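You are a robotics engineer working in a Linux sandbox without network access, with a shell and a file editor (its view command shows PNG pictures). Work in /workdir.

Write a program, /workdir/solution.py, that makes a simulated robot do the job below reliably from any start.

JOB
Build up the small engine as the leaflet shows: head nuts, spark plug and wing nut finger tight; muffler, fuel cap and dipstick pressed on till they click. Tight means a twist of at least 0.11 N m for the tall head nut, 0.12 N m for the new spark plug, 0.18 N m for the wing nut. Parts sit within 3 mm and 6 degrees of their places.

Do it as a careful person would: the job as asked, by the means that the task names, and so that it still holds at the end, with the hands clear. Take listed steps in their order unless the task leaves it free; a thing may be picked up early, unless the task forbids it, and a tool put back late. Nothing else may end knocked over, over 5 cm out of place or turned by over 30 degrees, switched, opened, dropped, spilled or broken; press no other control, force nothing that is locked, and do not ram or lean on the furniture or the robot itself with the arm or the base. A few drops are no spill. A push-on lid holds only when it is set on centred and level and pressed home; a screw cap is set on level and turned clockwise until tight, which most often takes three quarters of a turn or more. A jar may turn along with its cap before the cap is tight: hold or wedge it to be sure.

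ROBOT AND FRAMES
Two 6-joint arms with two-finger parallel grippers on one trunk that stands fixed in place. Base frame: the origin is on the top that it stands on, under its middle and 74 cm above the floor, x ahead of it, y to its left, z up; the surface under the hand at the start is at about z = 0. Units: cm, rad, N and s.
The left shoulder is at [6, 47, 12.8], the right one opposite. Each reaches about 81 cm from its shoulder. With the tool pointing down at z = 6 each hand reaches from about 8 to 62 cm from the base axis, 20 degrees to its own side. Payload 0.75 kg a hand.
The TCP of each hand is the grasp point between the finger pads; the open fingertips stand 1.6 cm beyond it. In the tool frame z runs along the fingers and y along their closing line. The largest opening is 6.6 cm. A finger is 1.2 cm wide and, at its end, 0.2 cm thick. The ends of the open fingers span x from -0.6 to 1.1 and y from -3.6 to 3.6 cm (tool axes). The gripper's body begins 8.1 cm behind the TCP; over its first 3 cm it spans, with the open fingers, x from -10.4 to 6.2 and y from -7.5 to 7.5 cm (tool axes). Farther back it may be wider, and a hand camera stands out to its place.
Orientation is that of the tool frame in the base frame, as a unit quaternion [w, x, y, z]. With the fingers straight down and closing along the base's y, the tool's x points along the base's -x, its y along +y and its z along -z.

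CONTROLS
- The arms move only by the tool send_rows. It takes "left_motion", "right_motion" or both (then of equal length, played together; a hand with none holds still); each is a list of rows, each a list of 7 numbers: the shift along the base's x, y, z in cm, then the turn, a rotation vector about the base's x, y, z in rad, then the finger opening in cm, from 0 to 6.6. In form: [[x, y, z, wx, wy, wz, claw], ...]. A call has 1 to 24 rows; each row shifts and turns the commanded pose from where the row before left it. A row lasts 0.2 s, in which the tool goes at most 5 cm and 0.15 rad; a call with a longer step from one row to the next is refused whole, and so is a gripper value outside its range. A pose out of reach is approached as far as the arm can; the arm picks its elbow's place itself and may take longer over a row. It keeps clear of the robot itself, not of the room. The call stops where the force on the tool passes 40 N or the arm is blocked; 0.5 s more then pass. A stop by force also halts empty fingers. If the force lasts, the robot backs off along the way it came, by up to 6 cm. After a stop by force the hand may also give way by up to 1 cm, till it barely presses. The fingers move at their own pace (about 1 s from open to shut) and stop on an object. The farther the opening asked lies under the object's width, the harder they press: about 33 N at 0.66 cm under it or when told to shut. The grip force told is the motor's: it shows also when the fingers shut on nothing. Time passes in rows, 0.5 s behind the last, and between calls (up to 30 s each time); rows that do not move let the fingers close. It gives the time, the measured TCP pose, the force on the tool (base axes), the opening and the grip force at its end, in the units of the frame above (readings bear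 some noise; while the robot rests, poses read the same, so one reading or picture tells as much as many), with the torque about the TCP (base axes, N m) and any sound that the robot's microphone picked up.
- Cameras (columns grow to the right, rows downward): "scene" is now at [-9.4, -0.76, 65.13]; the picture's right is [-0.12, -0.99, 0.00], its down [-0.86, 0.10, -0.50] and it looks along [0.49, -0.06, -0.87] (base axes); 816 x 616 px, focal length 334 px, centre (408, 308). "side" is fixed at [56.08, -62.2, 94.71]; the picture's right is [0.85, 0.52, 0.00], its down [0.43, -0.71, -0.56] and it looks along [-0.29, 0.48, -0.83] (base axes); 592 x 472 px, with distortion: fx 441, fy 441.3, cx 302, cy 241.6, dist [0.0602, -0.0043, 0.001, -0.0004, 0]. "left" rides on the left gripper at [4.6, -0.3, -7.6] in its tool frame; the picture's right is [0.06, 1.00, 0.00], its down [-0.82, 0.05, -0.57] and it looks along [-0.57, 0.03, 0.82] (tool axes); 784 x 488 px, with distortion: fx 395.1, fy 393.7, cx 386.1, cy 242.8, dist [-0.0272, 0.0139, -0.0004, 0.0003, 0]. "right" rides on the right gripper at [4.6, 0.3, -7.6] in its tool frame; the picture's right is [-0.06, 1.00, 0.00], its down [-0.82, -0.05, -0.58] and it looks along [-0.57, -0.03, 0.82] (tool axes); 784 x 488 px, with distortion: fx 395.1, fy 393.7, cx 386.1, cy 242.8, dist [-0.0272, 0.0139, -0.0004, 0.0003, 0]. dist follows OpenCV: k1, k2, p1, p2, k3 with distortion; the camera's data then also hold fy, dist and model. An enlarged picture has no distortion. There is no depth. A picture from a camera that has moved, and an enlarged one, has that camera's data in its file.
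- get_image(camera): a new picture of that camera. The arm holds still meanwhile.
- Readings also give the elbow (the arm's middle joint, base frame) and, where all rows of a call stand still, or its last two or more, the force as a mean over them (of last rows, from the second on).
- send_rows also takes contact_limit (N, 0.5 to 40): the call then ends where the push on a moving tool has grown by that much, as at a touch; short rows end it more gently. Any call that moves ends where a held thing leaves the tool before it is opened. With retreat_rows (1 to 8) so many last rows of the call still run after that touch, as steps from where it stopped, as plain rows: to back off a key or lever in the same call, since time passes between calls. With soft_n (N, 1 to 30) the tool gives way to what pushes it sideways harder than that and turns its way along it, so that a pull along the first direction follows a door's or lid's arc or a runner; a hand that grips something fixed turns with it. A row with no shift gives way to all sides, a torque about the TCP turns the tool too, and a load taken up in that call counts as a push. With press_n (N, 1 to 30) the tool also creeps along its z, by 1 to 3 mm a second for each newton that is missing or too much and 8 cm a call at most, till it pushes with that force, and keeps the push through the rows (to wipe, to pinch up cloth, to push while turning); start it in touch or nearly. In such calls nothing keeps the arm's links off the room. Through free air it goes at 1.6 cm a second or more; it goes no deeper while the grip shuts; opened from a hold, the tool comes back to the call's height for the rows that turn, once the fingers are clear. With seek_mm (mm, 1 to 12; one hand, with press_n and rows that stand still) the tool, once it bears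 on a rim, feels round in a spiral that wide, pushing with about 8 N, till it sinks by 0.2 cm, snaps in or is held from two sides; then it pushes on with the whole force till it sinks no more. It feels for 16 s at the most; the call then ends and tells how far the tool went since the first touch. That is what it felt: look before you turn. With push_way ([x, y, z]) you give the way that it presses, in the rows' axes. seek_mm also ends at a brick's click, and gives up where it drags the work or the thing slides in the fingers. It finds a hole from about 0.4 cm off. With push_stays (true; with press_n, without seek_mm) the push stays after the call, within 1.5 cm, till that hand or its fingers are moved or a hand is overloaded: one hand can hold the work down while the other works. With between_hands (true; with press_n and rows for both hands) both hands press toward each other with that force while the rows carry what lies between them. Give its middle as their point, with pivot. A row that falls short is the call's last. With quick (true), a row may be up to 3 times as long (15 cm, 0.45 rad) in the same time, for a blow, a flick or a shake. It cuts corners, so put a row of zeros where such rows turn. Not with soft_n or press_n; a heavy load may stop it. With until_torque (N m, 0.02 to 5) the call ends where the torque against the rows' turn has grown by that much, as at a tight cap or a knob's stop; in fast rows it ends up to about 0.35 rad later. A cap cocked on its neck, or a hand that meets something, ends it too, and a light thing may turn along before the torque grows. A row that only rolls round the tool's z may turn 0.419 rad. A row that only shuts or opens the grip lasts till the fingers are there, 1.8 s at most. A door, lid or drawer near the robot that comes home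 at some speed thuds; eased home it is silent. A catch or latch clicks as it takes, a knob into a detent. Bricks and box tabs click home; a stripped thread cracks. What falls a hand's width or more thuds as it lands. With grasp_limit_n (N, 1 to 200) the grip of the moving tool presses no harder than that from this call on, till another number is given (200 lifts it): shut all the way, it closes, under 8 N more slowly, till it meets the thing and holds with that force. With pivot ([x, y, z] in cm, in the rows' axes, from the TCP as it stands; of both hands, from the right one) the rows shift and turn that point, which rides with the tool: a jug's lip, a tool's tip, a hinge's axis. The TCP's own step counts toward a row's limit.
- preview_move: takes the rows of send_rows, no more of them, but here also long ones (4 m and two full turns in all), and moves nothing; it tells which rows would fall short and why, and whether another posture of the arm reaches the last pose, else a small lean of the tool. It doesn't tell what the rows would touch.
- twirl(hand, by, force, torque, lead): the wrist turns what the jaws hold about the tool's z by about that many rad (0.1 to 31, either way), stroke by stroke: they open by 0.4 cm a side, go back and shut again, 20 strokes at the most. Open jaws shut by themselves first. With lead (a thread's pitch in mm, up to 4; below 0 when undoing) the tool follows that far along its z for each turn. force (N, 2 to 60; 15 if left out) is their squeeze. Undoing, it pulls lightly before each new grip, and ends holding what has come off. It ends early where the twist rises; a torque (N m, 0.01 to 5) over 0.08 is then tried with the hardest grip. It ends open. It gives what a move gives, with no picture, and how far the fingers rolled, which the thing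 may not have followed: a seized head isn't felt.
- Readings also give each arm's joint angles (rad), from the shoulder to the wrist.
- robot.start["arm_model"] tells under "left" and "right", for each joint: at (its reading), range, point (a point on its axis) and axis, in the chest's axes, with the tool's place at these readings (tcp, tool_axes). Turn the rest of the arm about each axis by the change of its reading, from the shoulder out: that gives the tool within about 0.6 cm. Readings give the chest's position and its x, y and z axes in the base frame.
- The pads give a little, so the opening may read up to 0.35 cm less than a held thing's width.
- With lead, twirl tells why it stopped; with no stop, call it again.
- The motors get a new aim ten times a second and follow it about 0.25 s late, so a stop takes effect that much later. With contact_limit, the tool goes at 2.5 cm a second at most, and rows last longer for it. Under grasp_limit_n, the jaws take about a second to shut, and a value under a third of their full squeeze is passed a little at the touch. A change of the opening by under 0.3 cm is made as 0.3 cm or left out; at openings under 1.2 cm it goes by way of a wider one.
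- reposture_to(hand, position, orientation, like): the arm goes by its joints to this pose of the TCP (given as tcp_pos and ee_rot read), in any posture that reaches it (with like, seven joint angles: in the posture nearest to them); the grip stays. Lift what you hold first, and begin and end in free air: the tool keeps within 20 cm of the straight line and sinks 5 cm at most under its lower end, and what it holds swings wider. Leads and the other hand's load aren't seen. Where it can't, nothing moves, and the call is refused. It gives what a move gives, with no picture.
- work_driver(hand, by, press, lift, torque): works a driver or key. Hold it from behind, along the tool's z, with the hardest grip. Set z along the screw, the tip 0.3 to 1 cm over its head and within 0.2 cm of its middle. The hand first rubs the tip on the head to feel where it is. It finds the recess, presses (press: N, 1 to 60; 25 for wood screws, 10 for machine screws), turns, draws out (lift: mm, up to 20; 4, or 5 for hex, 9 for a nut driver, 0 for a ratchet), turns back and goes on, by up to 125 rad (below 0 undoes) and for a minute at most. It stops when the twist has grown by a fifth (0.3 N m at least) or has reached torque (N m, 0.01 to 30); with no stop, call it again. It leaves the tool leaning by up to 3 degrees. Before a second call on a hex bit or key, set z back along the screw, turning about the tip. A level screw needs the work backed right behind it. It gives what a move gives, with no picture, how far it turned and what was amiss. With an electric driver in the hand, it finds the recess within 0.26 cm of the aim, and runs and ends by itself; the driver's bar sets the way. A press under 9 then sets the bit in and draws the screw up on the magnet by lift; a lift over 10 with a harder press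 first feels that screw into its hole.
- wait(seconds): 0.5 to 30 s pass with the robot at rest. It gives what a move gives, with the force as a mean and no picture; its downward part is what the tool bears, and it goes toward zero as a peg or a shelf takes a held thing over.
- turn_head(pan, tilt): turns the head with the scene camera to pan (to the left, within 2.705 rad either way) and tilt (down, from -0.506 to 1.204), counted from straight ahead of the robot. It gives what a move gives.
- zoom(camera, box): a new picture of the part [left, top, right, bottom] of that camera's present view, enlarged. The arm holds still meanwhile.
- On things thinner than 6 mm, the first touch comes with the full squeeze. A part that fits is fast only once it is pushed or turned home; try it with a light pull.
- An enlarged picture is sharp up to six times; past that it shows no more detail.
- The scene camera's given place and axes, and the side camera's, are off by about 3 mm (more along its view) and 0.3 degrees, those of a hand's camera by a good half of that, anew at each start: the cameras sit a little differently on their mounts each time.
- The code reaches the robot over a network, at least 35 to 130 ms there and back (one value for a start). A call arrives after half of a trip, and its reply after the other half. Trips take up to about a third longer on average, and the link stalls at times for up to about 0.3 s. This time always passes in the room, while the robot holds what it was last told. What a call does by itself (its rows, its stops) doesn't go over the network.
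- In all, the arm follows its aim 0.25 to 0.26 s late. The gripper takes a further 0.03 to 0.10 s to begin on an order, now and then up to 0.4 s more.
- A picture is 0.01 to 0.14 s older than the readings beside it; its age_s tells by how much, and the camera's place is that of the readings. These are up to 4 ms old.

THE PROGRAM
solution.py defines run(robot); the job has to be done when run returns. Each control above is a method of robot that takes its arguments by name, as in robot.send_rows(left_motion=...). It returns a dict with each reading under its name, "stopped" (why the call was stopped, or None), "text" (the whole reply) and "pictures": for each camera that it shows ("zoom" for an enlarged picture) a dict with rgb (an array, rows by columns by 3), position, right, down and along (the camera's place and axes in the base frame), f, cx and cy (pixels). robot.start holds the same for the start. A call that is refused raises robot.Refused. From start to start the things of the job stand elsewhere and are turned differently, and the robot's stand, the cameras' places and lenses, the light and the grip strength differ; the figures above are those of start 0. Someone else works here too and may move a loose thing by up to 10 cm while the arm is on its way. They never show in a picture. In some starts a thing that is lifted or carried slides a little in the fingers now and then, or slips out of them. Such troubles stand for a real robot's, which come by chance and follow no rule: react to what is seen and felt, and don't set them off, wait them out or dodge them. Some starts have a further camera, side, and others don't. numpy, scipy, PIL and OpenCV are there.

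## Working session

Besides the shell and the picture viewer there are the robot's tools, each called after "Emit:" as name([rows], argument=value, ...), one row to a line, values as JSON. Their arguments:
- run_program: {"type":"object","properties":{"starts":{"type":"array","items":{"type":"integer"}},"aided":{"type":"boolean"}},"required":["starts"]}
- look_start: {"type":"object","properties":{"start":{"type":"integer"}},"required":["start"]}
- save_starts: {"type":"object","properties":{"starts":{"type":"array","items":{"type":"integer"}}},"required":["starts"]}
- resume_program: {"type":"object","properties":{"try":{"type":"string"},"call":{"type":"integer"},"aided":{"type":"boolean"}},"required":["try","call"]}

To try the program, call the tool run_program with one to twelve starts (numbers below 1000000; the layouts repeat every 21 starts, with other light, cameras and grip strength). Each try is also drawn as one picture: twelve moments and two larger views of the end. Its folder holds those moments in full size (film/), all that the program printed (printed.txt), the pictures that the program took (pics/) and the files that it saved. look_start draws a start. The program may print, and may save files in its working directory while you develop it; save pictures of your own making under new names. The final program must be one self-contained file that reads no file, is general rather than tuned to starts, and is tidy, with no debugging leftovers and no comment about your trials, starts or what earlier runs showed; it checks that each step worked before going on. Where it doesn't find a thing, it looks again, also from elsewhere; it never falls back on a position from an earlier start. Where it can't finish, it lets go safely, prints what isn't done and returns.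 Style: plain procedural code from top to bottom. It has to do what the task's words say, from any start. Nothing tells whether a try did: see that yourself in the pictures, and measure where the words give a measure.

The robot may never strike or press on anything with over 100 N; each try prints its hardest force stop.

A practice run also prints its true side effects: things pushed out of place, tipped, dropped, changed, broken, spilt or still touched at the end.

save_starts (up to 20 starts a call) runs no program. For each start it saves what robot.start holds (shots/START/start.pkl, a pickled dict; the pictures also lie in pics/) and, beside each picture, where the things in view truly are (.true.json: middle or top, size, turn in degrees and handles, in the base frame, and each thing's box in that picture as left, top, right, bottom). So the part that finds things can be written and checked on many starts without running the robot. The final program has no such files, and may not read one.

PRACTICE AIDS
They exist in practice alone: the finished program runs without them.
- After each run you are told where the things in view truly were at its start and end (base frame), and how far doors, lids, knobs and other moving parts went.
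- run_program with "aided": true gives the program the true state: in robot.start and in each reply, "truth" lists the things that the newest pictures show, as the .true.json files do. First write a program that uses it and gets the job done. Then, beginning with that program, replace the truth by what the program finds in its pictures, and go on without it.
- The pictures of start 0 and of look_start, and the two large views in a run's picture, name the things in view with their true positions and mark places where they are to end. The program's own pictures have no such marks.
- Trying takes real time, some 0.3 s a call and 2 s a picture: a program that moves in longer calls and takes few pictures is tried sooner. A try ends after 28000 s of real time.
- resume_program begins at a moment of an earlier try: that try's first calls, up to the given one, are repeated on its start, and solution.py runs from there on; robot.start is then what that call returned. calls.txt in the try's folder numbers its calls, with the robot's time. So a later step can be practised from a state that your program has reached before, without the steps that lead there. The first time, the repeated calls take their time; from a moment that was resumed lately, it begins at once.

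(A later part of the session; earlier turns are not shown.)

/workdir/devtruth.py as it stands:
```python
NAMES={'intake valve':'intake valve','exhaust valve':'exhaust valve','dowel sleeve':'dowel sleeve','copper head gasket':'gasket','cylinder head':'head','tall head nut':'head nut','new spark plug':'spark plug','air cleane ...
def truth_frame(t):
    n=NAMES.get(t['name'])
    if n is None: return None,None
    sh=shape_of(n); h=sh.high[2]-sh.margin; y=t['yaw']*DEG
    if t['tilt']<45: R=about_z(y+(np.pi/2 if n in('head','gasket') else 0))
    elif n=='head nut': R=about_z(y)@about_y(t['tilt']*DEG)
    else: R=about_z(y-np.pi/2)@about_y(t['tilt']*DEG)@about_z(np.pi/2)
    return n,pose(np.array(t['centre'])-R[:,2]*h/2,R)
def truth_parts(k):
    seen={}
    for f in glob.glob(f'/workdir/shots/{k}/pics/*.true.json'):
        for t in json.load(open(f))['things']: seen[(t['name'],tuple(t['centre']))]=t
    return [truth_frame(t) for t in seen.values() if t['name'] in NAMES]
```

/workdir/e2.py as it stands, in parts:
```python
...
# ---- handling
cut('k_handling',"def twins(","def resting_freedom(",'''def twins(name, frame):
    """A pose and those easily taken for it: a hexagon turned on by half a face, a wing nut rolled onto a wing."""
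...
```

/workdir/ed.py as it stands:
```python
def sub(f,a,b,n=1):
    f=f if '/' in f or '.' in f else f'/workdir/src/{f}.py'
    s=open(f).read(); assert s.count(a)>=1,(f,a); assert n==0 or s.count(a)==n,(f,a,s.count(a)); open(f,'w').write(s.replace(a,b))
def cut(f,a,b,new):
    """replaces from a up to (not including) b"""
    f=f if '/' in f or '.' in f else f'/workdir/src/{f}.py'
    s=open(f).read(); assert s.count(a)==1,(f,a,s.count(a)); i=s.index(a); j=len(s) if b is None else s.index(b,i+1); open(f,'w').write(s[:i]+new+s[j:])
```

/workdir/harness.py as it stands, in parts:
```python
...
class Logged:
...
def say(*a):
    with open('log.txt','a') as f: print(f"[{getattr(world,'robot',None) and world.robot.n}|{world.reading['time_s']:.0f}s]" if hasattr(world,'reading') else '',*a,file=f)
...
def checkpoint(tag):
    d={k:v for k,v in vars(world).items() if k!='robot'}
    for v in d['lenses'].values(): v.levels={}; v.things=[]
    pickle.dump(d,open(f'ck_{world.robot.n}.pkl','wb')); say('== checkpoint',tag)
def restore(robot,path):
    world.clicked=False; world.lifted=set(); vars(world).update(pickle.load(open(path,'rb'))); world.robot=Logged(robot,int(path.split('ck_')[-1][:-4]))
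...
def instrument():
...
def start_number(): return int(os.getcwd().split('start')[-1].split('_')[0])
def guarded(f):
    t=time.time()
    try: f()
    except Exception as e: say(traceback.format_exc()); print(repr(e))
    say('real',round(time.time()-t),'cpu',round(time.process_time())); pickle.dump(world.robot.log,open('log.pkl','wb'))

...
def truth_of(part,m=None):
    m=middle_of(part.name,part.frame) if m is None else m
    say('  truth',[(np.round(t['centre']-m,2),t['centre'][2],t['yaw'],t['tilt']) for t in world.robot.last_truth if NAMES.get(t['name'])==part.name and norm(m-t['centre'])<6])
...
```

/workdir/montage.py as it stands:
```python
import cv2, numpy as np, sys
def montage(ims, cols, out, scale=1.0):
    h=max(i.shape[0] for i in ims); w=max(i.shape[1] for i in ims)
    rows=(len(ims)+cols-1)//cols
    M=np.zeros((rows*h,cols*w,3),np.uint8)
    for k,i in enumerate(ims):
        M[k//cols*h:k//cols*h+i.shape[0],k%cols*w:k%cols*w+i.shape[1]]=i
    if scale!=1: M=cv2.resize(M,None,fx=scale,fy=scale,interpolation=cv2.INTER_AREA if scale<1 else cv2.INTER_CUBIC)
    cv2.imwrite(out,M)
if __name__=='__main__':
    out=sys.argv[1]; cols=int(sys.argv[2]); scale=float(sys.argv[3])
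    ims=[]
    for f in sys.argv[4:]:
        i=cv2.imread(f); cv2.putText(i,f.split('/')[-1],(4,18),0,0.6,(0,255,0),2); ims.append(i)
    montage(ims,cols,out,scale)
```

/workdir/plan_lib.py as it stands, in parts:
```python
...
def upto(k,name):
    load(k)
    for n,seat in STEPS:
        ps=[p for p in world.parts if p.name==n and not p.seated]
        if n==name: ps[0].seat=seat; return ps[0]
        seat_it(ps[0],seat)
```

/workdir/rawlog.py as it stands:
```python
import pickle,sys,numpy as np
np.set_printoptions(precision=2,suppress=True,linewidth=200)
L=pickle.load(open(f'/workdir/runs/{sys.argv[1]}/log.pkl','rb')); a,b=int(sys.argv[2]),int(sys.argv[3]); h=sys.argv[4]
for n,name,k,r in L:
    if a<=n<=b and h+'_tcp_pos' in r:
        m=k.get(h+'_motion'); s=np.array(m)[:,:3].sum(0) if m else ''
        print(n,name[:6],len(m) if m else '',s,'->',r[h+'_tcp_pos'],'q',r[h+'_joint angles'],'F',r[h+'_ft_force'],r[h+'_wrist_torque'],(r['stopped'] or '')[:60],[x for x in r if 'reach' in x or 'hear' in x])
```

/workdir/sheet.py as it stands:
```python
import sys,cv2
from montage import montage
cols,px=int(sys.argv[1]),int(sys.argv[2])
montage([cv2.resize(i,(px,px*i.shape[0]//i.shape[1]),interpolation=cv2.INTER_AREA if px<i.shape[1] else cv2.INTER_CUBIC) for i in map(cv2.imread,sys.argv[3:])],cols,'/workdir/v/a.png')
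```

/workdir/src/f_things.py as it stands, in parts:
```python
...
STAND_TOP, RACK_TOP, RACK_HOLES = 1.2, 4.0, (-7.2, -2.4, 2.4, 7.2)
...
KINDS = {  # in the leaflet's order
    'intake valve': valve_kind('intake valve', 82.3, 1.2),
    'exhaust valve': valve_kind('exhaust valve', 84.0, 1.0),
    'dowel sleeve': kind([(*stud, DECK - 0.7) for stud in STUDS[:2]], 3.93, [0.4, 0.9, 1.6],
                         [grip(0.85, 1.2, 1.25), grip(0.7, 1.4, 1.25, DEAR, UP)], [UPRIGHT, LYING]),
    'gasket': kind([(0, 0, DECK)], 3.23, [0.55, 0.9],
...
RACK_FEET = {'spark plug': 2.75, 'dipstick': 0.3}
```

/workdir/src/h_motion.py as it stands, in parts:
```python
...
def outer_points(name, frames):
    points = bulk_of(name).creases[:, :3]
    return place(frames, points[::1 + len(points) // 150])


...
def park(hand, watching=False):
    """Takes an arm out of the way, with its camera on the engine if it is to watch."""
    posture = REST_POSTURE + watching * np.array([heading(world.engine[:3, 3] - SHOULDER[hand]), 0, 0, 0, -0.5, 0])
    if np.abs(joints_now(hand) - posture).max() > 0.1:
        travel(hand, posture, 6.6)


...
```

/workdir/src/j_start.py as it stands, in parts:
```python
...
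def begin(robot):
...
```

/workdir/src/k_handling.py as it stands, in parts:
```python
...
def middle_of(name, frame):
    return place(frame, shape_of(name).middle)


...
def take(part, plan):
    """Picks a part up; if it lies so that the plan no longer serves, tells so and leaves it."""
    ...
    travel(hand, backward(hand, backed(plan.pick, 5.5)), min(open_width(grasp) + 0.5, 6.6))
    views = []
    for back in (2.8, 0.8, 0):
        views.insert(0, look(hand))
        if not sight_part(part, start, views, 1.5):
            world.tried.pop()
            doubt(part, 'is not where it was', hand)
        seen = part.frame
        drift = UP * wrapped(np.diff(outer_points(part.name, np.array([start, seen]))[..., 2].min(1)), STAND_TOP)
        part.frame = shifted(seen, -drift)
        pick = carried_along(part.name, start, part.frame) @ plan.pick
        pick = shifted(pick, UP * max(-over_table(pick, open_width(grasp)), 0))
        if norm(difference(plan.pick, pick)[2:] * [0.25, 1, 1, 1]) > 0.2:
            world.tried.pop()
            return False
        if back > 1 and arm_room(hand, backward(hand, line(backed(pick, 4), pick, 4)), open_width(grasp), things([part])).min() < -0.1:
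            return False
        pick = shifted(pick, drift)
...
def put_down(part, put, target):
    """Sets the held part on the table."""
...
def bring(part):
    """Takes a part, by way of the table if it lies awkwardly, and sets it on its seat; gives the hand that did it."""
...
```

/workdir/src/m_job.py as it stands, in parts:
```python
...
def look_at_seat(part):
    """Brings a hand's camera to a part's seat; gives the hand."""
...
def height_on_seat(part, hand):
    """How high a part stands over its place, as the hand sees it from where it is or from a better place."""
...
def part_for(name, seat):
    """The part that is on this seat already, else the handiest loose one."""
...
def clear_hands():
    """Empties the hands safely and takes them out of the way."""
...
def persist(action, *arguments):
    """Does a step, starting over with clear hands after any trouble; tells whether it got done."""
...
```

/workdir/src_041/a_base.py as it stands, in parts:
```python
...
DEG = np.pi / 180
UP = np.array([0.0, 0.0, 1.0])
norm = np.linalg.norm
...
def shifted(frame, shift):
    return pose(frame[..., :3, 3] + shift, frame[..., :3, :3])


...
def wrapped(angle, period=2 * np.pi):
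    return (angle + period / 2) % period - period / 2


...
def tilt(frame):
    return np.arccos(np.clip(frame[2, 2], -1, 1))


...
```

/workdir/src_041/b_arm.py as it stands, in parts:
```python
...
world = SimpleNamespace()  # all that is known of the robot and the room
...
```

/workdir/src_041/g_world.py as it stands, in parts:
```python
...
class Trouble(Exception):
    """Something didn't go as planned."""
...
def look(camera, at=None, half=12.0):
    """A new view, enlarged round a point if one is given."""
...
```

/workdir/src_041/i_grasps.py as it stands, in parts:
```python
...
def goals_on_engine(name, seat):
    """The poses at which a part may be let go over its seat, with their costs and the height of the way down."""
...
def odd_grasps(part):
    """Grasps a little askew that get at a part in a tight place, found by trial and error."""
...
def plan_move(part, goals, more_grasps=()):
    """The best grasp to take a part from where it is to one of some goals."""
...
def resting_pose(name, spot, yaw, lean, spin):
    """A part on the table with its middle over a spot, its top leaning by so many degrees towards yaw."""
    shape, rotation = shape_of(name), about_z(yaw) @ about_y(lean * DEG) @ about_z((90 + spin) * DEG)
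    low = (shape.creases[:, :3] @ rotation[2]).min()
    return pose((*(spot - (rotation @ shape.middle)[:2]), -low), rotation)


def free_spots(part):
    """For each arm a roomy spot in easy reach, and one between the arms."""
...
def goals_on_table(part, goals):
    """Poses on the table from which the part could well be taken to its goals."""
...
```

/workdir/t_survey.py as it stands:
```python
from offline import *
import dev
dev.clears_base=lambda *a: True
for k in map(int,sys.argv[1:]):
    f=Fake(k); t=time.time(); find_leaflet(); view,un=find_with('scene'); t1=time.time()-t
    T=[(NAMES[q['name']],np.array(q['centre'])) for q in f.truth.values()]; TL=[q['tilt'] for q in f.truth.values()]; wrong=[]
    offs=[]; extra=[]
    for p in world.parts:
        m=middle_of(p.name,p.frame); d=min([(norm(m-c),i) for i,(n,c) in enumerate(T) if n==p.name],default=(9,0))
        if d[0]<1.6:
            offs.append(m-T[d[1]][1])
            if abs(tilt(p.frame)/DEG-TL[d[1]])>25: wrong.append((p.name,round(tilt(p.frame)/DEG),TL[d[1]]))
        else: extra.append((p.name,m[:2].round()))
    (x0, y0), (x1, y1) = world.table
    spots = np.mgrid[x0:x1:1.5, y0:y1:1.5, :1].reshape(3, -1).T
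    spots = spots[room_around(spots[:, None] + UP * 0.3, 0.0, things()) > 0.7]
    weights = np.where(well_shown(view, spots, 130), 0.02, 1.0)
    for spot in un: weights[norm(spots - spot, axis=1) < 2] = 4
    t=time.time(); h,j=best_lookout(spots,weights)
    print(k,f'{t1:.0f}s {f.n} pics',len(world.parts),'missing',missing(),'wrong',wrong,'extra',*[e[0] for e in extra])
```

```bash
cd /workdir && echo "world.lifted=set()" >> dev.py && cp t_survey.py t_survey_.py && sed -i 's/    print(k,f/    print(world.table.ravel(),k,f/' t_survey.py && (python3 t_survey.py 0 1 2 3 4 > v/o1.txt 2>&1 & python3 t_survey.py 5 6 7 8 9 > v/o2.txt 2>&1; wait; cat v/o1.txt v/o2.txt)
cat > t_fallplan.py <<'E'
from plan_lib import *
for k in map(int,sys.argv[1:]):
  for name,lean in (('strainer',180),('strainer',82),('spark plug',97),('dipstick',83),('gasket',0),('muffler',180)):
    part=upto(k,name); m=middle_of(name,part.frame); 
    if name in RACK_FEET or name=='gasket': m=m+(-10,0,0); world.parts=[p for p in world.parts if p is part or p.seated or norm(p.frame[:2,3]-m[:2])>9]
    part.frame=resting_pose(name,m[:2],1.0+k,lean,0); t=time.time()
    goals=goals_on_engine(name,part.seat); plan=plan_move(part,goals); table=goals_on_table(part,goals); first=plan_move(part,table,odd_grasps(part))
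    print(k,name,lean,m[:2].round(),f'direct {plan.cost:.1f} via {first.cost:.1f} ({time.time()-t:.0f}s)',*((first.hand,first.grasp.at,'pick tilt',round(180-tilt(first.pick)/DEG),'put',round(180-tilt(first.put)/DEG),'to',round(tilt(table.frames[first.goal])/DEG)) if first.cost<1e9 else ()),flush=True)
E
(python3 t_fallplan.py 0 1 2 > v/o1.txt 2>&1 & python3 t_fallplan.py 4 5 7 > v/o2.txt 2>&1; wait; cat v/o1.txt v/o2.txt)
```

```text
[ -6.  -56.5  71.5  62. ] 0 34s 32 pics 16 missing ['exhaust valve', 'pan', 'fuel cap'] wrong [] extra dipstick muffler
[ -6.  -62.   71.5  56.5] 1 39s 28 pics 17 missing ['head nut'] wrong [] extra dipstick fuel cap
[ -6.5 -56.5  71.5  62. ] 2 46s 35 pics 17 missing ['dowel sleeve', 'gasket'] wrong [] extra dipstick fuel cap
[ -6.5 -57.5  71.   61.5] 3 47s 34 pics 16 missing ['head', 'head nut', 'fuel cap'] wrong [] extra muffler dipstick
[ -6.  -52.   71.   66.5] 4 46s 30 pics 16 missing ['intake valve', 'head nut'] wrong [] extra dowel sleeve dipstick muffler fuel cap
[ -6.5 -66.5  71.5  52. ] 5 36s 32 pics 18 missing ['intake valve'] wrong [] extra dipstick muffler fuel cap
[ -7.5 -56.5  66.5  62. ] 6 41s 33 pics 17 missing ['exhaust valve', 'head nut'] wrong [] extra muffler dipstick fuel cap
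[ -7.5 -56.5  71.   62.5] 7 55s 28 pics 16 missing ['dowel sleeve', 'head nut', 'fuel cap'] wrong [('pan', 180, 0)] extra dipstick muffler
[ -7.  -67.   71.   51.5] 8 49s 33 pics 15 missing ['exhaust valve', 'head nut', 'element', 'wing nut'] wrong [] extra dipstick muffler fuel cap
[ -7. -57.  71.  62.] 9 41s 19 pics 19 missing [] wrong [] extra dipstick muffler fuel cap
0 strainer 180 [20. -1.] direct inf via 5.7 (26s) left [0.  0.  0.8] pick tilt 52 put 48 to 82
0 strainer 82 [20. -1.] direct inf via 3.7 (24s) left [0.  0.  3.1] pick tilt 32 put 32 to 82
0 spark plug 97 [ 34. -33.] direct 3.5 via 2.6 (5s) right [0.  0.  2.1] pick tilt 1 put 1 to 97
0 dipstick 83 [ 34. -37.] direct 2.2 via 1.9 (3s) right [0.  0.  8.8] pick tilt 6 put 6 to 83
0 gasket 0 [40. 27.] direct 2.2 via 2.2 (2s) left [ 0.   -4.25  0.1 ] pick tilt 0 put 0 to 0
0 muffler 180 [47. 41.] direct inf via 3.2 (9s) left [0.  0.  3.7] pick tilt 60 put 33 to 90
1 strainer 180 [50. 17.] direct inf via 5.5 (20s) left [0.  0.  0.8] pick tilt 45 put 55 to 82
1 strainer 82 [50. 17.] direct 2.3 via 2.6 (22s) left [0.  0.  3.1] pick tilt 3 put 3 to 82
1 spark plug 97 [ 36. -34.] direct 3.0 via 2.7 (6s) right [0.  0.  2.1] pick tilt 1 put 15 to 97
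1 dipstick 83 [ 36. -39.] direct 1.6 via 1.9 (3s) right [0.  0.  8.8] pick tilt 3 put 3 to 83
1 gasket 0 [34. 29.] direct inf via 2.4 (2s) left [ 0.   -4.25  0.1 ] pick tilt 0 put 0 to 0
1 muffler 180 [55. 25.] direct inf via 3.4 (7s) left [0.  0.  5.7] pick tilt 60 put 33 to 90
2 strainer 180 [23. 22.] direct inf via 5.2 (25s) left [0.  0.  0.8] pick tilt 60 put 41 to 82
2 strainer 82 [23. 22.] direct 2.2 via 2.4 (23s) left [0.  0.  3.1] pick tilt 37 put 45 to 0
2 spark plug 97 [ 35. -21.] direct 2.5 via 2.9 (7s) right [0.  0.  2.1] pick tilt 7 put 7 to 97
2 dipstick 83 [ 36. -26.] direct 1.6 via 1.8 (3s) right [0.  0.  8.8] pick tilt 1 put 1 to 83
2 gasket 0 [32. 24.] direct 1.7 via 2.3 (2s) left [-3.2 -0.2  0.1] pick tilt 0 put 0 to 0
2 muffler 180 [46. 41.] direct inf via 3.2 (6s) left [0.  0.  3.7] pick tilt 60 put 33 to 90
4 strainer 180 [15. 34.] direct inf via 5.6 (21s) left [0.  0.  0.8] pick tilt 52 put 48 to 82
4 strainer 82 [15. 34.] direct 2.7 via 2.6 (24s) left [0.  0.  3.1] pick tilt 22 put 60 to 0
4 spark plug 97 [ 36. -25.] direct 3.6 via 2.6 (6s) right [0.  0.  2.1] pick tilt 3 put 3 to 97
4 dipstick 83 [ 37. -29.] direct 1.5 via 1.9 (3s) right [0.  0.  8.8] pick tilt 1 put 1 to 83
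4 gasket 0 [27. 32.] direct 1.7 via 2.4 (2s) left [-3.2 -0.2  0.1] pick tilt 0 put 0 to 0
4 muffler 180 [55. 25.] direct inf via 3.4 (6s) left [0.  0.  3.7] pick tilt 45 put 45 to 90
5 strainer 180 [63.  9.] direct inf via 4.7 (19s) left [0.  0.  0.8] pick tilt 52 put 46 to 82
5 strainer 82 [63.  9.] direct inf via 3.2 (25s) left [0.  0.  3.1] pick tilt 35 put 35 to 82
5 spark plug 97 [ 28. -38.] direct inf via 2.4 (6s) right [0.  0.  2.1] pick tilt 1 put 1 to 97
5 dipstick 83 [ 26. -42.] direct 2.5 via 1.9 (4s) right [0.  0.  8.8] pick tilt 7 put 7 to 83
5 gasket 0 [30. 25.] direct inf via 2.4 (2s) left [ 3.2 -0.2  0.1] pick tilt 0 put 0 to 0
5 muffler 180 [27. 20.] direct inf via 3.3 (7s) right [0.  0.  3.7] pick tilt 45 put 47 to 90
7 strainer 180 [43. 41.] direct inf via 4.6 (20s) left [0.  0.  0.8] pick tilt 45 put 55 to 82
7 strainer 82 [43. 41.] direct 2.2 via 2.1 (26s) left [0.  0.  3.1] pick tilt 37 put 45 to 0
7 spark plug 97 [ 25. -26.] direct 3.0 via 2.6 (8s) right [0.  0.  2.1] pick tilt 4 put 4 to 97
7 dipstick 83 [ 27. -30.] direct 1.8 via 1.9 (4s) right [0.  0.  8.8] pick tilt 2 put 2 to 83
7 gasket 0 [41. 31.] direct 2.9 via 2.3 (2s) left [ 0.   -4.25  0.1 ] pick tilt 0 put 0 to 0
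7 muffler 180 [12. 29.] direct inf via 3.2 (7s) left [0.  0.  3.7] pick tilt 60 put 30 to 90
```

```bash
cd /workdir && cat >> harness.py <<'E'
def stage_job(todo):
    """Leaves parts in awkward poses on purpose, then sets them in place without fastening them."""
    rng=np.random.default_rng(start_number())
    def stage(name,lean,height):
        part=part_for(name,KINDS[name].seats[0]); spots=free_spots(part)
        frames=[shifted(resting_pose(name,spot,yaw*DEG,lean,spin),UP*height) for spot in spots for yaw in range(0,360,30) for spin in ((-90,90) if lean else (0,))]
        goals=SimpleNamespace(frames=np.array(frames),costs=rng.uniform(0,1,len(frames)),rises=np.full(len(frames),3.0),dearest=np.inf)
        for _ in range(3):
            plan=plan_move(part,goals)
            if np.isfinite(plan.cost) and take(part,plan): break
        else: raise Trouble('no staging')
        put_down(part,plan.put,goals.frames[plan.goal]); world.parts=[p for p in world.parts if p is not part]; park(plan.hand); look('scene'); world.tried=[]
        say('DROP',name,[(np.round(t['centre'],1).tolist(),t['tilt']) for t in world.robot.last_truth if NAMES.get(t['name'])==name]); checkpoint('staged')
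    for name,lean,height in todo:
        say('STEP stage',name)
        try: stage(name,lean,height)
        except (Trouble,world.robot.Refused) as e: say('TROUBLE staging',e); persist(clear_hands)
        tries(name,KINDS[name].seats[0],4)
def place_only(name,seat):
    say('STEP',name)
    try:
        part=part_for(name,seat); h=height_on_seat(part,look_at_seat(part) if part.seated else bring(part))
        if h>KINDS[name].stop+.35 and not KINDS[name].top: h=height_on_seat(part,bring(part))
        world.tried=[]
    except Exception as e: say('TROUBLE',e,[f'{q.name}:{q.lineno}' for q in traceback.extract_tb(e.__traceback__) if q.name!='_'][1:]); raise
    truth_of(part); checkpoint('done '+name)
def tries(name,seat,n):
    for attempt in range(n):
        try:
            if attempt: clear_hands()
            place_only(name,seat); return True
        except (Trouble,world.robot.Refused) as e: pass
    say('FAILED',name); print('failed',name); persist(clear_hands); KINDS[name].seats=[q for q in KINDS[name].seats if q is not seat]
    world.parts=[p for p in world.parts if p.seat is not seat or p.seated]
E
cat > mk4.sh <<'F'
#!/bin/bash
# mk4.sh "python call" [RUN CALL]
if [ $# -le 1 ]; then body="begin(Logged(robot)); persist(get_ready) and $1"; else body="restore(robot,'/workdir/runs/$2/ck_$3.pkl'); $1"; fi
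cat > /workdir/solution.py <<G
import sys; sys.path.insert(0,'/workdir')
exec(open('/workdir/dev.py').read())
def job(robot): $body
def run(robot):
    instrument()
    guarded(lambda: job(robot))
G
F
chmod +x mk4.sh
python3 - <<'E'
from ed import *
sub('k_handling',"""        drift = UP * wrapped(np.diff(outer_points(part.name, np.array([start, seen]))[..., 2].min(1)), STAND_TOP)
""","""        before, now = outer_points(part.name, np.array([start, seen]))[..., 2].min(1)
        drift = UP * min(wrapped(now - before, STAND_TOP), now)
""")
E
./mk4.sh "stage_job([('gasket',0,1.0),('pan',128,1.0),('element',90,0.2),('lid',128,1.0),('strainer',150,0.3),('fuel cap',135,0.5)])"; cat dev.py | tail -12
```

```text
    if crop is not None:
        c=project(view,np.array(crop[0],float)); r=crop[1]*pixels_per_cm(view,np.array(crop[0],float)); scale=crop[2]/(2*r); o=c-r
        im=cv2.warpAffine(im,np.c_[np.eye(2)*scale,-o*scale],(crop[2],crop[2]),flags=cv2.INTER_CUBIC)
    else: im=cv2.warpAffine(im,np.c_[np.eye(2)*scale,[0,0]],tuple((view.size*scale).astype(int)),flags=cv2.INTER_CUBIC)
    for it in items:
        e=visible_edges(it[0],it[1],view)
        for u in (project(view,place(it[1],e[:,:3]))-o)*scale: cv2.circle(im,(int(u[0]*16),int(u[1]*16)),14,it[2] if len(it)>2 else (0,255,0),-1,cv2.LINE_AA,4)
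    if label: cv2.putText(im,label,(4,18),0,0.55,(255,255,0),2)
    return im
exec(open('/workdir/devtruth.py').read())
exec(open('/workdir/harness.py').read())
world.lifted=set()
```

Emit:
run_program(starts=[2,5], aided=true)

```text
start 2: the program ran to its end; ended at 835 s after 682 calls; force stops 0; side effects: none; picture: runs/042_start2/film.png
truly, at the start (base frame, cm): intake valve middle [13.8, -14.3, 0.7], turned -143.0 degrees; exhaust valve middle [5.5, -32.0, 0.7], turned 61.0 degrees; dowel sleeve middle [22.7, 49.7, 0.7], turned 29.0 degrees; copper head gasket middle [42.1, 23.5, 1.3], turned -91.0 degrees; cylinder head middle [52.9, 3.6, 1.5], turned 77.0 degrees; air cleaner pan middle [13.3, 6.9, 0.7], turned 58.0 degrees; pleated element middle [30.4, -30.1, 1.8], turned 77.0 degrees; air cleaner lid middle [31.9, -48.7, 0.6], turned 132.0 degrees; tank strainer middle [23.4, 21.3, 1.6], turned -158.0 degrees; tall head nut middle [31.8, -17.8, 0.9], turned -49.0 degrees; tall head nut middle [43.0, -43.2, 0.9], turned -35.0 degrees; tall head nut middle [24.3, -31.9, 0.9], turned 65.0 degrees; tall head nut middle [23.7, -15.0, 0.9], turned -91.0 degrees; new spark plug middle [45.3, -21.7, 6.4], turned -89.0 degrees; wing nut middle [39.9, -36.8, 0.8], turned 173.0 degrees; muffler middle [46.3, 40.7, 2.1], turned -106.0 degrees
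truly, at the end (base frame, cm): intake valve middle [13.8, -14.3, 0.7], turned -143.0 degrees; exhaust valve middle [5.5, -32.0, 0.7], turned 61.0 degrees; dowel sleeve middle [22.7, 49.7, 0.7], turned 29.0 degrees; dowel sleeve middle [41.4, 1.3, 0.7], turned -178.0 degrees; copper head gasket middle [32.0, 2.5, 16.1], turned -90.0 degrees; cylinder head middle [52.9, 3.6, 1.5], turned 77.0 degrees; air cleaner pan middle [29.0, -8.0, 15.7], turned -2.0 degrees; pleated element middle [29.0, -7.9, 17.1], turned -30.0 degrees; air cleaner lid middle [29.0, -8.0, 18.6], turned -108.0 degrees; tank strainer middle [33.1, 13.7, 14.3], turned -25.0 degrees; tall head nut middle [31.8, -17.8, 0.9], turned -49.0 degrees; tall head nut middle [43.0, -43.2, 0.9], turned -35.0 degrees; tall head nut middle [24.3, -31.9, 0.9], turned 65.0 degrees; tall head nut middle [23.7, -15.0, 0.9], turned -91.0 degrees; new spark plug middle [45.3, -21.7, 6.4], turned -89.0 degrees; wing nut middle [39.9, -36.8, 0.8], turned 173.0 degrees

start 5: the program ran to its end; ended at 747 s after 604 calls; force stops 0; side effects: none; picture: runs/042_start5/film.png
truly, at the start (base frame, cm): intake valve middle [38.3, -22.6, 0.7], turned 71.0 degrees; exhaust valve middle [28.6, -25.1, 0.7], turned -12.0 degrees; dowel sleeve middle [21.2, 8.0, 0.7], turned -59.0 degrees; dowel sleeve middle [20.4, 3.5, 0.7], turned 114.0 degrees; copper head gasket middle [40.5, 24.9, 1.3], turned -108.0 degrees; cylinder head middle [20.4, 33.0, 1.5], turned 34.0 degrees; air cleaner pan middle [49.2, -0.9, 0.7], turned 19.0 degrees; pleated element middle [18.6, -24.3, 1.8], turned 2.0 degrees; air cleaner lid middle [23.7, -55.1, 0.6], turned -141.0 degrees; tank strainer middle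 [63.0, 9.2, 1.6], turned -166.0 degrees; tall head nut middle [12.8, -10.4, 0.9], turned 30.0 degrees; tall head nut middle [18.1, -10.7, 0.9], turned -163.0 degrees; tall head nut middle [42.3, -54.6, 0.9], turned -87.0 degrees; tall head nut middle [17.2, -36.5, 0.9], turned 89.0 degrees; new spark plug middle [38.3, -38.3, 6.4], turned -120.0 degrees; wing nut middle [34.4, -52.8, 0.8], turned -40.0 degrees
truly, at the end (base frame, cm): intake valve middle [38.3, -22.6, 0.7], turned 71.0 degrees; exhaust valve middle [28.6, -25.1, 0.7], turned -12.0 degrees; dowel sleeve middle [21.2, 8.0, 0.7], turned -59.0 degrees; dowel sleeve middle [20.4, 3.5, 0.7], turned 114.0 degrees; copper head gasket middle [32.1, -7.6, 16.1], turned -91.0 degrees; cylinder head middle [20.4, 33.0, 1.5], turned 34.0 degrees; air cleaner pan middle [28.9, -18.0, 15.7], turned 4.0 degrees; pleated element middle [29.0, -18.1, 17.1], turned -15.0 degrees; air cleaner lid middle [29.0, -18.0, 18.6], turned -6.0 degrees; tank strainer middle [33.2, 3.7, 14.3], turned 166.0 degrees; tall head nut middle [12.8, -10.4, 0.9], turned 30.0 degrees; tall head nut middle [18.1, -10.7, 0.9], turned -163.0 degrees; tall head nut middle [42.3, -54.6, 0.9], turned -87.0 degrees; tall head nut middle [17.2, -36.5, 0.9], turned 89.0 degrees; new spark plug middle [38.3, -38.3, 6.4], turned -120.0 degrees; wing nut middle [34.4, -52.8, 0.8], turned -40.0 degrees
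```

```bash
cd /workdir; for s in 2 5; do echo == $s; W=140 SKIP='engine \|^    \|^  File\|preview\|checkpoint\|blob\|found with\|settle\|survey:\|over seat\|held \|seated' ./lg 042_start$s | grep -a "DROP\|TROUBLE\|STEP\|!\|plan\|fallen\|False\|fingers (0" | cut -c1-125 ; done
```

```text
== 2
[86|123s] STEP stage gasket
[86|123s] plan gasket at [42.1 23.8 1.2] 0.88 left lean 0 [3.2 -0.2 0.1] [-0.5 0.5 1.6 -0. 1.1 1.] [-0.3 0.1 2.1 -0. 0.9 0.2]
[101|142s] fingers (0,) w=2.66 g=12.8 F=[-1.9, 1.8, 0.2] M=[-0.15, -0.11, -0.02]
[110|155s] DROP gasket [([35.6, 34.4, 0.1], 0)]
[110|155s] STEP gasket
[151|199s] plan gasket at [35.4 34.5 -0.] inf
[153|199s] plan gasket at [35.4 34.5 -0.] 1.97 left lean 0 [3.2 -0.2 0.1] [-0.3 0.2 2.1 0. 0.8 0.2] [-0.3 0.2 2.2 -0. 0.8 0.1
[162|217s] fingers (0,) w=2.66 g=12.9 F=[1.5, -2.1, 0.8] M=[0.16, 0.13, 0.04]
[165|219s] TROUBLE the gasket is not in the hand ['bring:258', 'take:195', '<lambda>:48', 'sight_held:99']
[166|222s] STEP gasket
[204|265s] plan gasket at [35.3 34.3 0.] inf
[206|265s] plan gasket at [35.3 34.3 0.] 2.14 left lean 0 [0. -4.25 0.1] [-0.4 0.2 2. 0. 0.9 -1.5] [-0.4 0.3 2. 0. 0.9 -1.6]
[227|292s] fingers (0,) w=1.74 g=12.7 F=[0.5, -1.6, 4.6] M=[0.14, 0.24, 0.02]
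[234|300s] plan gasket at [35.5 34.5 0.] 1.34 left lean 0 [-3.2 -0.2 0.1] [-0.5 0.1 2.2 0. 0.8 -0.1] [-1.1 0.5 1. -0. 1.7 0.5
[252|320s] fingers (0,) w=2.66 g=12.6 F=[-1.6, 0.4, 2.4] M=[-0.17, -0.03, -0.11]
[255|322s] TROUBLE the gasket is not in the hand ['bring:261', 'take:195', '<lambda>:48', 'sight_held:99']
[256|326s] STEP gasket
[293|371s] plan gasket at [35.2 34.6 0.] inf
[295|371s] plan gasket at [35.2 34.6 0.] 2.86 left lean 0 [3.2 -0.2 0.1] [-0.3 0.1 2.2 0. 0.8 0.1] [-0.3 0.1 2.3 0. 0.8 -1.]
[310|395s] fingers (0,) w=2.66 g=12.5 F=[1.4, -1.1, 1.5] M=[0.15, 0.08, 0.05]
[313|397s] TROUBLE the gasket is not in the hand ['bring:258', 'take:195', '<lambda>:48', 'sight_held:99']
[314|400s] STEP gasket
[353|445s] plan gasket at [35.2 34.4 0.] inf
[355|445s] plan gasket at [35.2 34.4 0.] 3.00 left lean 0 [0. -4.25 0.1] [-0.4 0.2 2. 0. 0.9 -1.6] [-0.5 0.2 2.1 0. 0.9 -0.6]
[375|473s] fingers (0,) w=1.74 g=13.0 F=[0.6, -0.5, -0.1] M=[0.05, -0.18, 0.08]
[383|483s] plan gasket at [35.5 34.5 0.] 1.37 left lean 0 [-3.2 -0.2 0.1] [-0.5 0.1 2.3 -0. 0.8 1.] [-1.1 0.5 1. -0. 1.7 0.5]
[391|497s] fingers (0,) w=2.66 g=12.6 F=[-0.4, -1.0, 0.1] M=[0.03, -0.16, 0.06]
[416|520s] STEP stage pan
[416|520s] plan pan at [13.2 7.1 -0.] inf
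[416|520s] plan pan at [13.2 7.1 -0.] inf
[416|520s] plan pan at [13.2 7.1 -0.] inf
[416|520s] TROUBLE staging no staging
[418|529s] STEP pan
[418|529s] plan pan at [13.2 7.1 -0.] 0.41 right lean 0 [0. 0. 0.8] [1.4 0.8 1.1 0. 1.3 -0.7] [1. 0.3 1.3 0. 1.5 -0.]
[443|555s] fingers (0,) w=5.65 g=32.7 F=[1.1, 10.9, 0.4] M=[-0.12, -0.08, -0.04]
[465|578s] STEP stage element
[467|578s] plan element at [30.5 -29.9 -0.] 1.71 right lean 38 [0. 0. 3.2] [0.7 0.4 1.8 -0.2 1.6 -0.2] [0.1 0.2 2.4 1.2 1. -2
[480|595s] fingers (0,) w=4.88 g=15.4 F=[5.0, 4.7, -0.5] M=[-0.11, 0.05, 0.0]
[491|615s] DROP element [([33.6, -27.4, 2.5], 90)]
[491|615s] STEP element
[527|657s] plan element at [33.6 -29. 2.5] 1.62 right lean 60 [0. 0. 3.2] [0.9 0.4 1.8 -0.3 1.4 2.6] [0.7 0.7 1. 0.9 2. 1.1]
[541|676s] fingers (0,) w=4.93 g=15.4 F=[1.3, 1.7, 0.2] M=[-0.1, 0.15, -0.01]
[562|700s] STEP stage lid
[562|700s] plan lid at [32. -48.5 -0.] inf
[562|700s] plan lid at [32. -48.5 -0.] inf
[562|700s] plan lid at [32. -48.5 -0.] inf
[562|700s] TROUBLE staging no staging
[564|707s] STEP lid
[565|707s] plan lid at [32. -48.5 -0.] 0.73 right lean 0 [0. 0. 0.65] [-0.1 -0. 2.4 0. 0.8 -0.1] [1. 0.3 1.2 0. 1.6 -1.1]
[580|722s] fingers (0,) w=5.68 g=32.7 F=[-0.9, 0.0, 1.0] M=[0.04, -0.13, 0.1]
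[606|746s] STEP stage strainer
[606|746s] plan strainer at [23.3 21.5 0.] inf
[606|746s] plan strainer at [23.3 21.5 0.] inf
[606|746s] plan strainer at [23.3 21.5 0.] inf
[606|746s] TROUBLE staging no staging
[608|754s] STEP strainer
[608|754s] plan strainer at [23.3 21.5 0.] 1.27 left lean 7 [0. 0. 3.1] [-1. 0. 2.2 0.1 0.8 2.] [-0.9 0.3 1.3 0. 1.7 0.2]
[623|774s] fingers (0,) w=3.3 g=12.7 F=[-1.3, -1.0, 0.6] M=[0.19, 0.01, 0.11]
[644|796s] STEP stage fuel cap
[644|796s] plan fuel cap at [25.8 41.1 0.] inf
[644|796s] plan fuel cap at [25.8 41.1 0.] inf
[644|796s] plan fuel cap at [25.8 41.1 0.] inf
[644|796s] TROUBLE staging no staging
[646|804s] STEP fuel cap
[647|804s] plan fuel cap at [25.8 41.1 0.] 0.55 left lean 0 [0. 0. 1.1] [-0.3 -0.2 2.6 -0. 0.8 -0.] [-0.9 0.3 1.4 0. 1.5 -0.1
[659|816s] fingers (0,) w=4.58 g=32.4 F=[1.0, 1.3, 1.1] M=[-0.05, 0.07, -0.06]
== 5
[93|126s] STEP stage gasket
[93|126s] plan gasket at [40.4 25. 1.2] 0.80 left lean 0 [3.2 -0.2 0.1] [-0.6 0.4 1.7 -0. 1. 1.3] [-1.4 0.6 1.3 -0. 1.2 1.2]
[109|150s] fingers (0,) w=2.66 g=12.0 F=[5.2, -3.4, 1.2] M=[0.16, 0.24, 0.02]
[119|170s] DROP gasket [([12.9, -0.3, 0.1], 0)]
[119|170s] STEP gasket
[157|215s] plan gasket at [12.9 -0.1 -0.] 1.69 right lean 0 [3.2 -0.2 0.1] [1.4 0.5 1.7 0. 1. -2.3] [0.9 0.5 1.1 -0. 1.6 2.5]
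[179|249s] fingers (0,) w=2.62 g=16.3 F=[-0.6, -0.7, 3.1] M=[-0.09, -0.1, -0.07]
[182|252s] TROUBLE the gasket is not in the hand ['bring:261', 'take:195', '<lambda>:48', 'sight_held:99']
[184|261s] STEP gasket
[222|305s] plan gasket at [12.7 0.4 -0.] 1.50 right lean 0 [-3.2 -0.2 0.1] [1.5 0.6 1.4 0. 1.2 0.9] [1. 0.3 1.3 0. 1.5 -0.5]
[244|331s] fingers (0,) w=2.66 g=16.5 F=[1.3, 7.7, 2.4] M=[-0.14, -0.02, 0.0]
[271|357s] STEP stage pan
[271|357s] plan pan at [49.3 -0.8 -0.] inf
[271|357s] plan pan at [49.3 -0.8 -0.] inf
[271|357s] plan pan at [49.3 -0.8 -0.] inf
[271|357s] TROUBLE staging no staging
[273|366s] STEP pan
[273|366s] plan pan at [49.3 -0.8 -0.] 0.60 right lean 15 [0. 0. 0.8] [0.8 1. 0.7 0.1 1.2 -0.3] [0.9 -0.1 1.9 -0. 1.1 0.1]
[275|371s] part pan False 0.17 n 76 off [-1.73 -0.99 -0.16] [-131.6 116.9 0.6]
[279|371s] TROUBLE the pan is not where it was ['bring:261', 'take:167', 'doubt:24']
[280|377s] STEP pan
[319|414s] plan pan at [51.4 -7.9 -0.] 0.46 right lean 8 [0. 0. 0.8] [0.7 0.9 0.8 0.1 1.3 -0.4] [0.9 -0. 1.8 -0. 1.2 0.1]
[337|437s] fingers (0,) w=5.66 g=32.5 F=[-4.7, -3.0, -0.3] M=[0.14, -0.02, -0.04]
[360|461s] STEP stage element
[361|461s] plan element at [18.7 -24.2 -0.] 1.65 left lean 52 [0. 0. 3.2] [-1.5 1. 0.9 0.7 0.5 -1.] [-1.2 0.1 2.3 -1.1 0.6 -1
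[375|482s] fingers (0,) w=4.9 g=13.9 F=[-0.7, 15.5, 1.4] M=[0.12, -0.06, 0.16]
[385|502s] DROP element [([11.6, 7.5, 2.5], 90)]
[385|502s] STEP element
[423|543s] plan element at [10.8 6.1 2.5] 1.61 left lean 52 [0. 0. 3.2] [-1.1 0.1 2.3 -1.1 0.6 -1.3] [-1.2 0.6 1. -0.1 0.6 0.
[442|566s] fingers (0,) w=4.9 g=14.9 F=[0.6, 3.3, -0.3] M=[-0.07, 0.07, -0.11]
[468|595s] STEP stage lid
[468|595s] plan lid at [23.8 -55. -0.] inf
[468|595s] plan lid at [23.8 -55. -0.] inf
[468|595s] plan lid at [23.8 -55. -0.] inf
[468|595s] TROUBLE staging no staging
[471|606s] STEP lid
[472|606s] plan lid at [23.8 -55. -0.] 0.74 right lean 0 [0. 0. 0.65] [-0.4 -0.2 2.6 0. 0.8 0.1] [0.9 0. 1.6 0. 1.5 -0.9]
[487|620s] fingers (0,) w=5.69 g=32.8 F=[-1.9, 2.3, 0.2] M=[-0.08, -0.01, -0.08]
[513|645s] STEP stage strainer
[513|645s] plan strainer at [63. 9.4 0.] inf
[513|645s] plan strainer at [63. 9.4 0.] inf
[513|645s] plan strainer at [63. 9.4 0.] inf
[513|645s] TROUBLE staging no staging
[515|654s] STEP strainer
[515|654s] plan strainer at [63. 9.4 0.] 1.78 left lean 30 [0. 0. 3.1] [-0.6 0.9 0.8 0.1 0.9 -0.1] [-1. 0.2 1.6 -0. 0.8 0.]
[536|676s] fingers (0,) w=3.29 g=13.1 F=[-4.8, 2.8, -0.1] M=[-0.12, -0.04, 0.01]
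[557|696s] STEP stage fuel cap
[557|696s] plan fuel cap at [58. 1.5 0.] inf
[557|696s] plan fuel cap at [58. 1.5 0.] inf
[557|696s] plan fuel cap at [58. 1.5 0.] inf
[557|696s] TROUBLE staging no staging
[559|704s] STEP fuel cap
[559|704s] plan fuel cap at [58. 1.5 0.] 1.10 left lean 30 [0. 0. 1.1] [-0.7 1. 0.7 -0. 0.9 0.1] [-1. 0.2 1.6 -0. 0.8 0.1]
[575|722s] fingers (0,) w=4.56 g=33.1 F=[-4.0, 4.1, 0.0] M=[-0.12, -0.03, -0.01]
```

```bash
cd /workdir && W=160 SKIP='engine \|^    \|^  File\|preview\|checkpoint\|blob\|found with\|survey:' ./lg 042_start2 153 166; W=160 SKIP='engine \|^    \|^  File\|preview\|checkpoint\|blob\|found with\|survey:' ./lg 042_start2 234 256;  python3 rawlog.py 042_start2 160 165 left | cut -c1-200; rm -f v/a.png; python3 sheet.py 4 320 $(ls runs/042_start2/ov/*held_gasket* | head -7) $(ls runs/042_start5/ov/*held_gasket* | sed -n 2p)
```

```text
[153|199s] plan gasket at [35.4 34.5 -0.] 1.97 left lean 0 [3.2 -0.2 0.1] [-0.3 0.2 2.1 0. 0.8 0.2] [-0.3 0.2 2.2 -0. 0.8 0.1]
[156|208s] part gasket 0.85 n 182 off [0.12 0.11 -0.07] [-0.6 0.2 -0.1]
[157|210s] settle 0 calls [-0.03 0.03 -0.04] 0.04
[158|210s] part gasket 0.84 n 357 off [0.13 0.11 -0.09] [-0.9 0.2 -0.2]
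[159|212s] settle 0 calls [-0.02 0.03 -0.] 0.28
[160|212s] part gasket 0.81 n 506 off [0.11 0.11 -0.06] [-0.6 -0. -0.]
[161|215s] settle 0 calls [-0.05 -0. 0.08] 0.33
[162|217s] fingers (0,) w=2.66 g=12.9 F=[1.5, -2.1, 0.8] M=[0.16, 0.13, 0.04]
[163|217s] ! send_rows stopped=stopped in row 3 (left hand): the held thing left the tool; the commanded pose is now the measured one
[165|219s] held gasket 0.48 (0.48/0.85) n 87 off [-0.01 -0.05 0.27] [-4.5 0.9 -0.5] w=0.0
[165|219s] TROUBLE the gasket is not in the hand ['bring:258', 'take:195', '<lambda>:48', 'sight_held:99']
[166|222s] STEP gasket
[234|300s] plan gasket at [35.5 34.5 0.] 1.34 left lean 0 [-3.2 -0.2 0.1] [-0.5 0.1 2.2 0. 0.8 -0.1] [-1.1 0.5 1. -0. 1.7 0.5]
[236|304s] part gasket 0.88 n 190 off [-0. 0.17 -0.09] [0.1 -0. -0.]
[237|305s] settle 0 calls [0.01 0.04 0.07] 0.21
[238|305s] part gasket 0.79 n 383 off [-0.01 0.15 -0.08] [0.1 -0.2 0.]
[242|310s] settle 3 calls [0.04 0. 0.02] 0.13
[243|310s] part gasket 0.78 n 574 off [-0.01 0.15 -0.09] [0.1 -0.2 0.1]
[251|318s] settle 7 calls [0.1 -0.04 0.11] 0.36
[252|320s] fingers (0,) w=2.66 g=12.6 F=[-1.6, 0.4, 2.4] M=[-0.17, -0.03, -0.11]
[253|320s] ! send_rows stopped=stopped in row 3 (left hand): the held thing left the tool; the commanded pose is now the measured one
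[255|322s] held gasket 0.24 (0.24/0.81) n 97 off [-0.01 0.04 0.17] [2.1 -2.5 -0.2] w=0.0
[255|322s] TROUBLE the gasket is not in the hand ['bring:261', 'take:195', '<lambda>:48', 'sight_held:99']
[256|326s] STEP gasket
161 send_r 1 [-0.1  -0.19 -0.76] -> [37.26, 37.11, 1.65] q [0.293, 0.154, 0.0, 2.145, 0.03, 0.848, -0.222] F [0.6, 0.8, 6.0] [0.0, 0.2, -0.05]  []
162 send_r 3 [0.26 0.02 0.43] -> [37.29, 37.14, 1.64] q [0.293, 0.154, 0.0, 2.145, 0.028, 0.846, -0.222] F [1.5, -2.1, 0.8] [0.16, 0.13, 0.04]  []
163 send_r 3 [ 0.27 -0.06  1.61] -> [37.3, 37.15, 2.58] q [0.291, 0.133, 0.0, 2.133, 0.028, 0.883, -0.222] F [-0.1, -1.7, 0.0] [0.08, 0.11, 0.08] stopped in row 3 (left hand): the held thing left the 
164 repost   -> [37.3, 37.18, 2.58] q [0.291, 0.133, 0.0, 2.133, 0.026, 0.883, -0.222] F [-3.2, -0.3, -1.0] [0.03, -0.16, 0.07]  []
```

View /workdir/v/a.png

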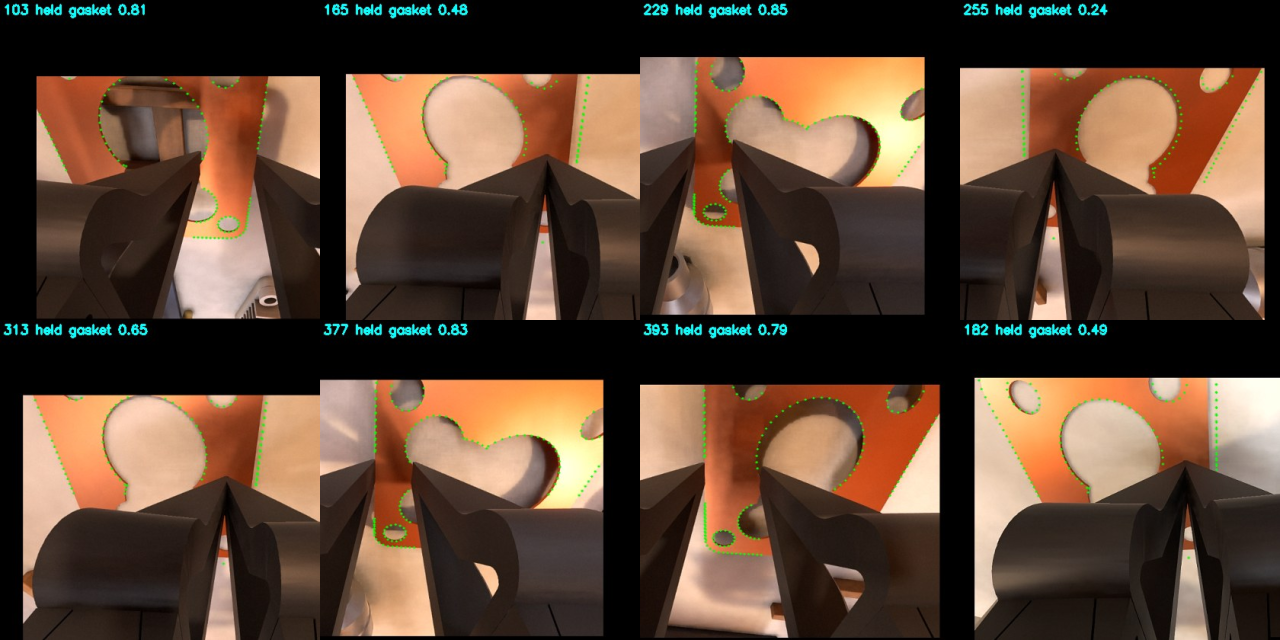

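```bash
cd /workdir && ls runs/039_start23/ck_* | sed 's/.*ck_//; s/.pkl//' | sort -n | tr '\n' ' '; grep -a "checkpoint\|TROUBLE" runs/039_start23/log.txt | sed -n 13,20p | cut -c1-100; ./mk4.sh "world.parts=[p for p in world.parts if p.name!='lid']; world.ruled_out=[]; world.tried=[]; tries('lid',KINDS['lid'].seats[0],5)" 039_start23 $(grep -a "checkpoint survey" runs/039_start23/log.txt | sed 's/\[\([0-9]*\).*/\1/' | awk '$1>1011' | head -1); cat solution.py
```

```text
85 131 206 244 294 343 416 501 611 714 802 899 946 994 1130 1194 1568 [899|1283s] == checkpoint done spark plug
[946|1337s] == checkpoint done pan
[994|1386s] == checkpoint done element
[1012|1408s] TROUBLE the arm was held up ['bring:247', 'lower_into:193', 'travel:264']
[1130|1508s] == checkpoint survey
[1139|1517s] TROUBLE the lid is not on its place ['part_for:43', 'height_on_seat:24', 'lose:14']
[1194|1559s] == checkpoint survey
[1207|1573s] TROUBLE the fingers do not get down to the lid ['bring:246', 'take:176']
import sys; sys.path.insert(0,'/workdir')
exec(open('/workdir/dev.py').read())
def job(robot): restore(robot,'/workdir/runs/039_start23/ck_1130.pkl'); world.parts=[p for p in world.parts if p.name!='lid']; world.ruled_out=[]; world.tried=[]; tries('lid',KINDS['lid'].seats[0],5)
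def run(robot):
    instrument()
    guarded(lambda: job(robot))
```

```bash
cd /workdir && python3 - <<'E'
from ed import *
sub('harness.py',"""        frames=[shifted(resting_pose(name,spot,yaw*DEG,lean,spin),UP*height) for spot in spots for yaw in range(0,360,30) for spin in ((-90,90) if lean else (0,))]
        goals=SimpleNamespace(frames=np.array(frames),costs=rng.uniform(0,1,len(frames)),rises=np.full(len(frames),3.0),dearest=np.inf)
""","""        O=list(product(spots,range(0,360,30),(-90,90) if lean else (0,),np.ravel(lean),np.ravel(height))) if np.ndim(lean)==0 else list(product(spots,range(0,360,45),(-90,90),lean,height))
        frames=[shifted(resting_pose(name,spot,yaw*DEG,l,spin),UP*h) for spot,yaw,spin,l,h in O]
        goals=SimpleNamespace(frames=np.array(frames),costs=rng.uniform(0,.3,len(frames))+[.3*o[4]+.1*(np.max(lean)-o[3]) for o in O],rises=np.full(len(frames),3.0),dearest=np.inf)
""")
sub('harness.py',"""        put_down(part,plan.put,goals.frames[plan.goal]);""","""        say('  staging at',round(tilt(goals.frames[plan.goal])/DEG),O[plan.goal][4]); put_down(part,plan.put,goals.frames[plan.goal]);""")
E
./mk4.sh "stage_job([(n,(104,112,120,128),(1,3,5,7)) for n in ('pan','element','lid','strainer','fuel cap')])"
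```

```text
(no output)
```

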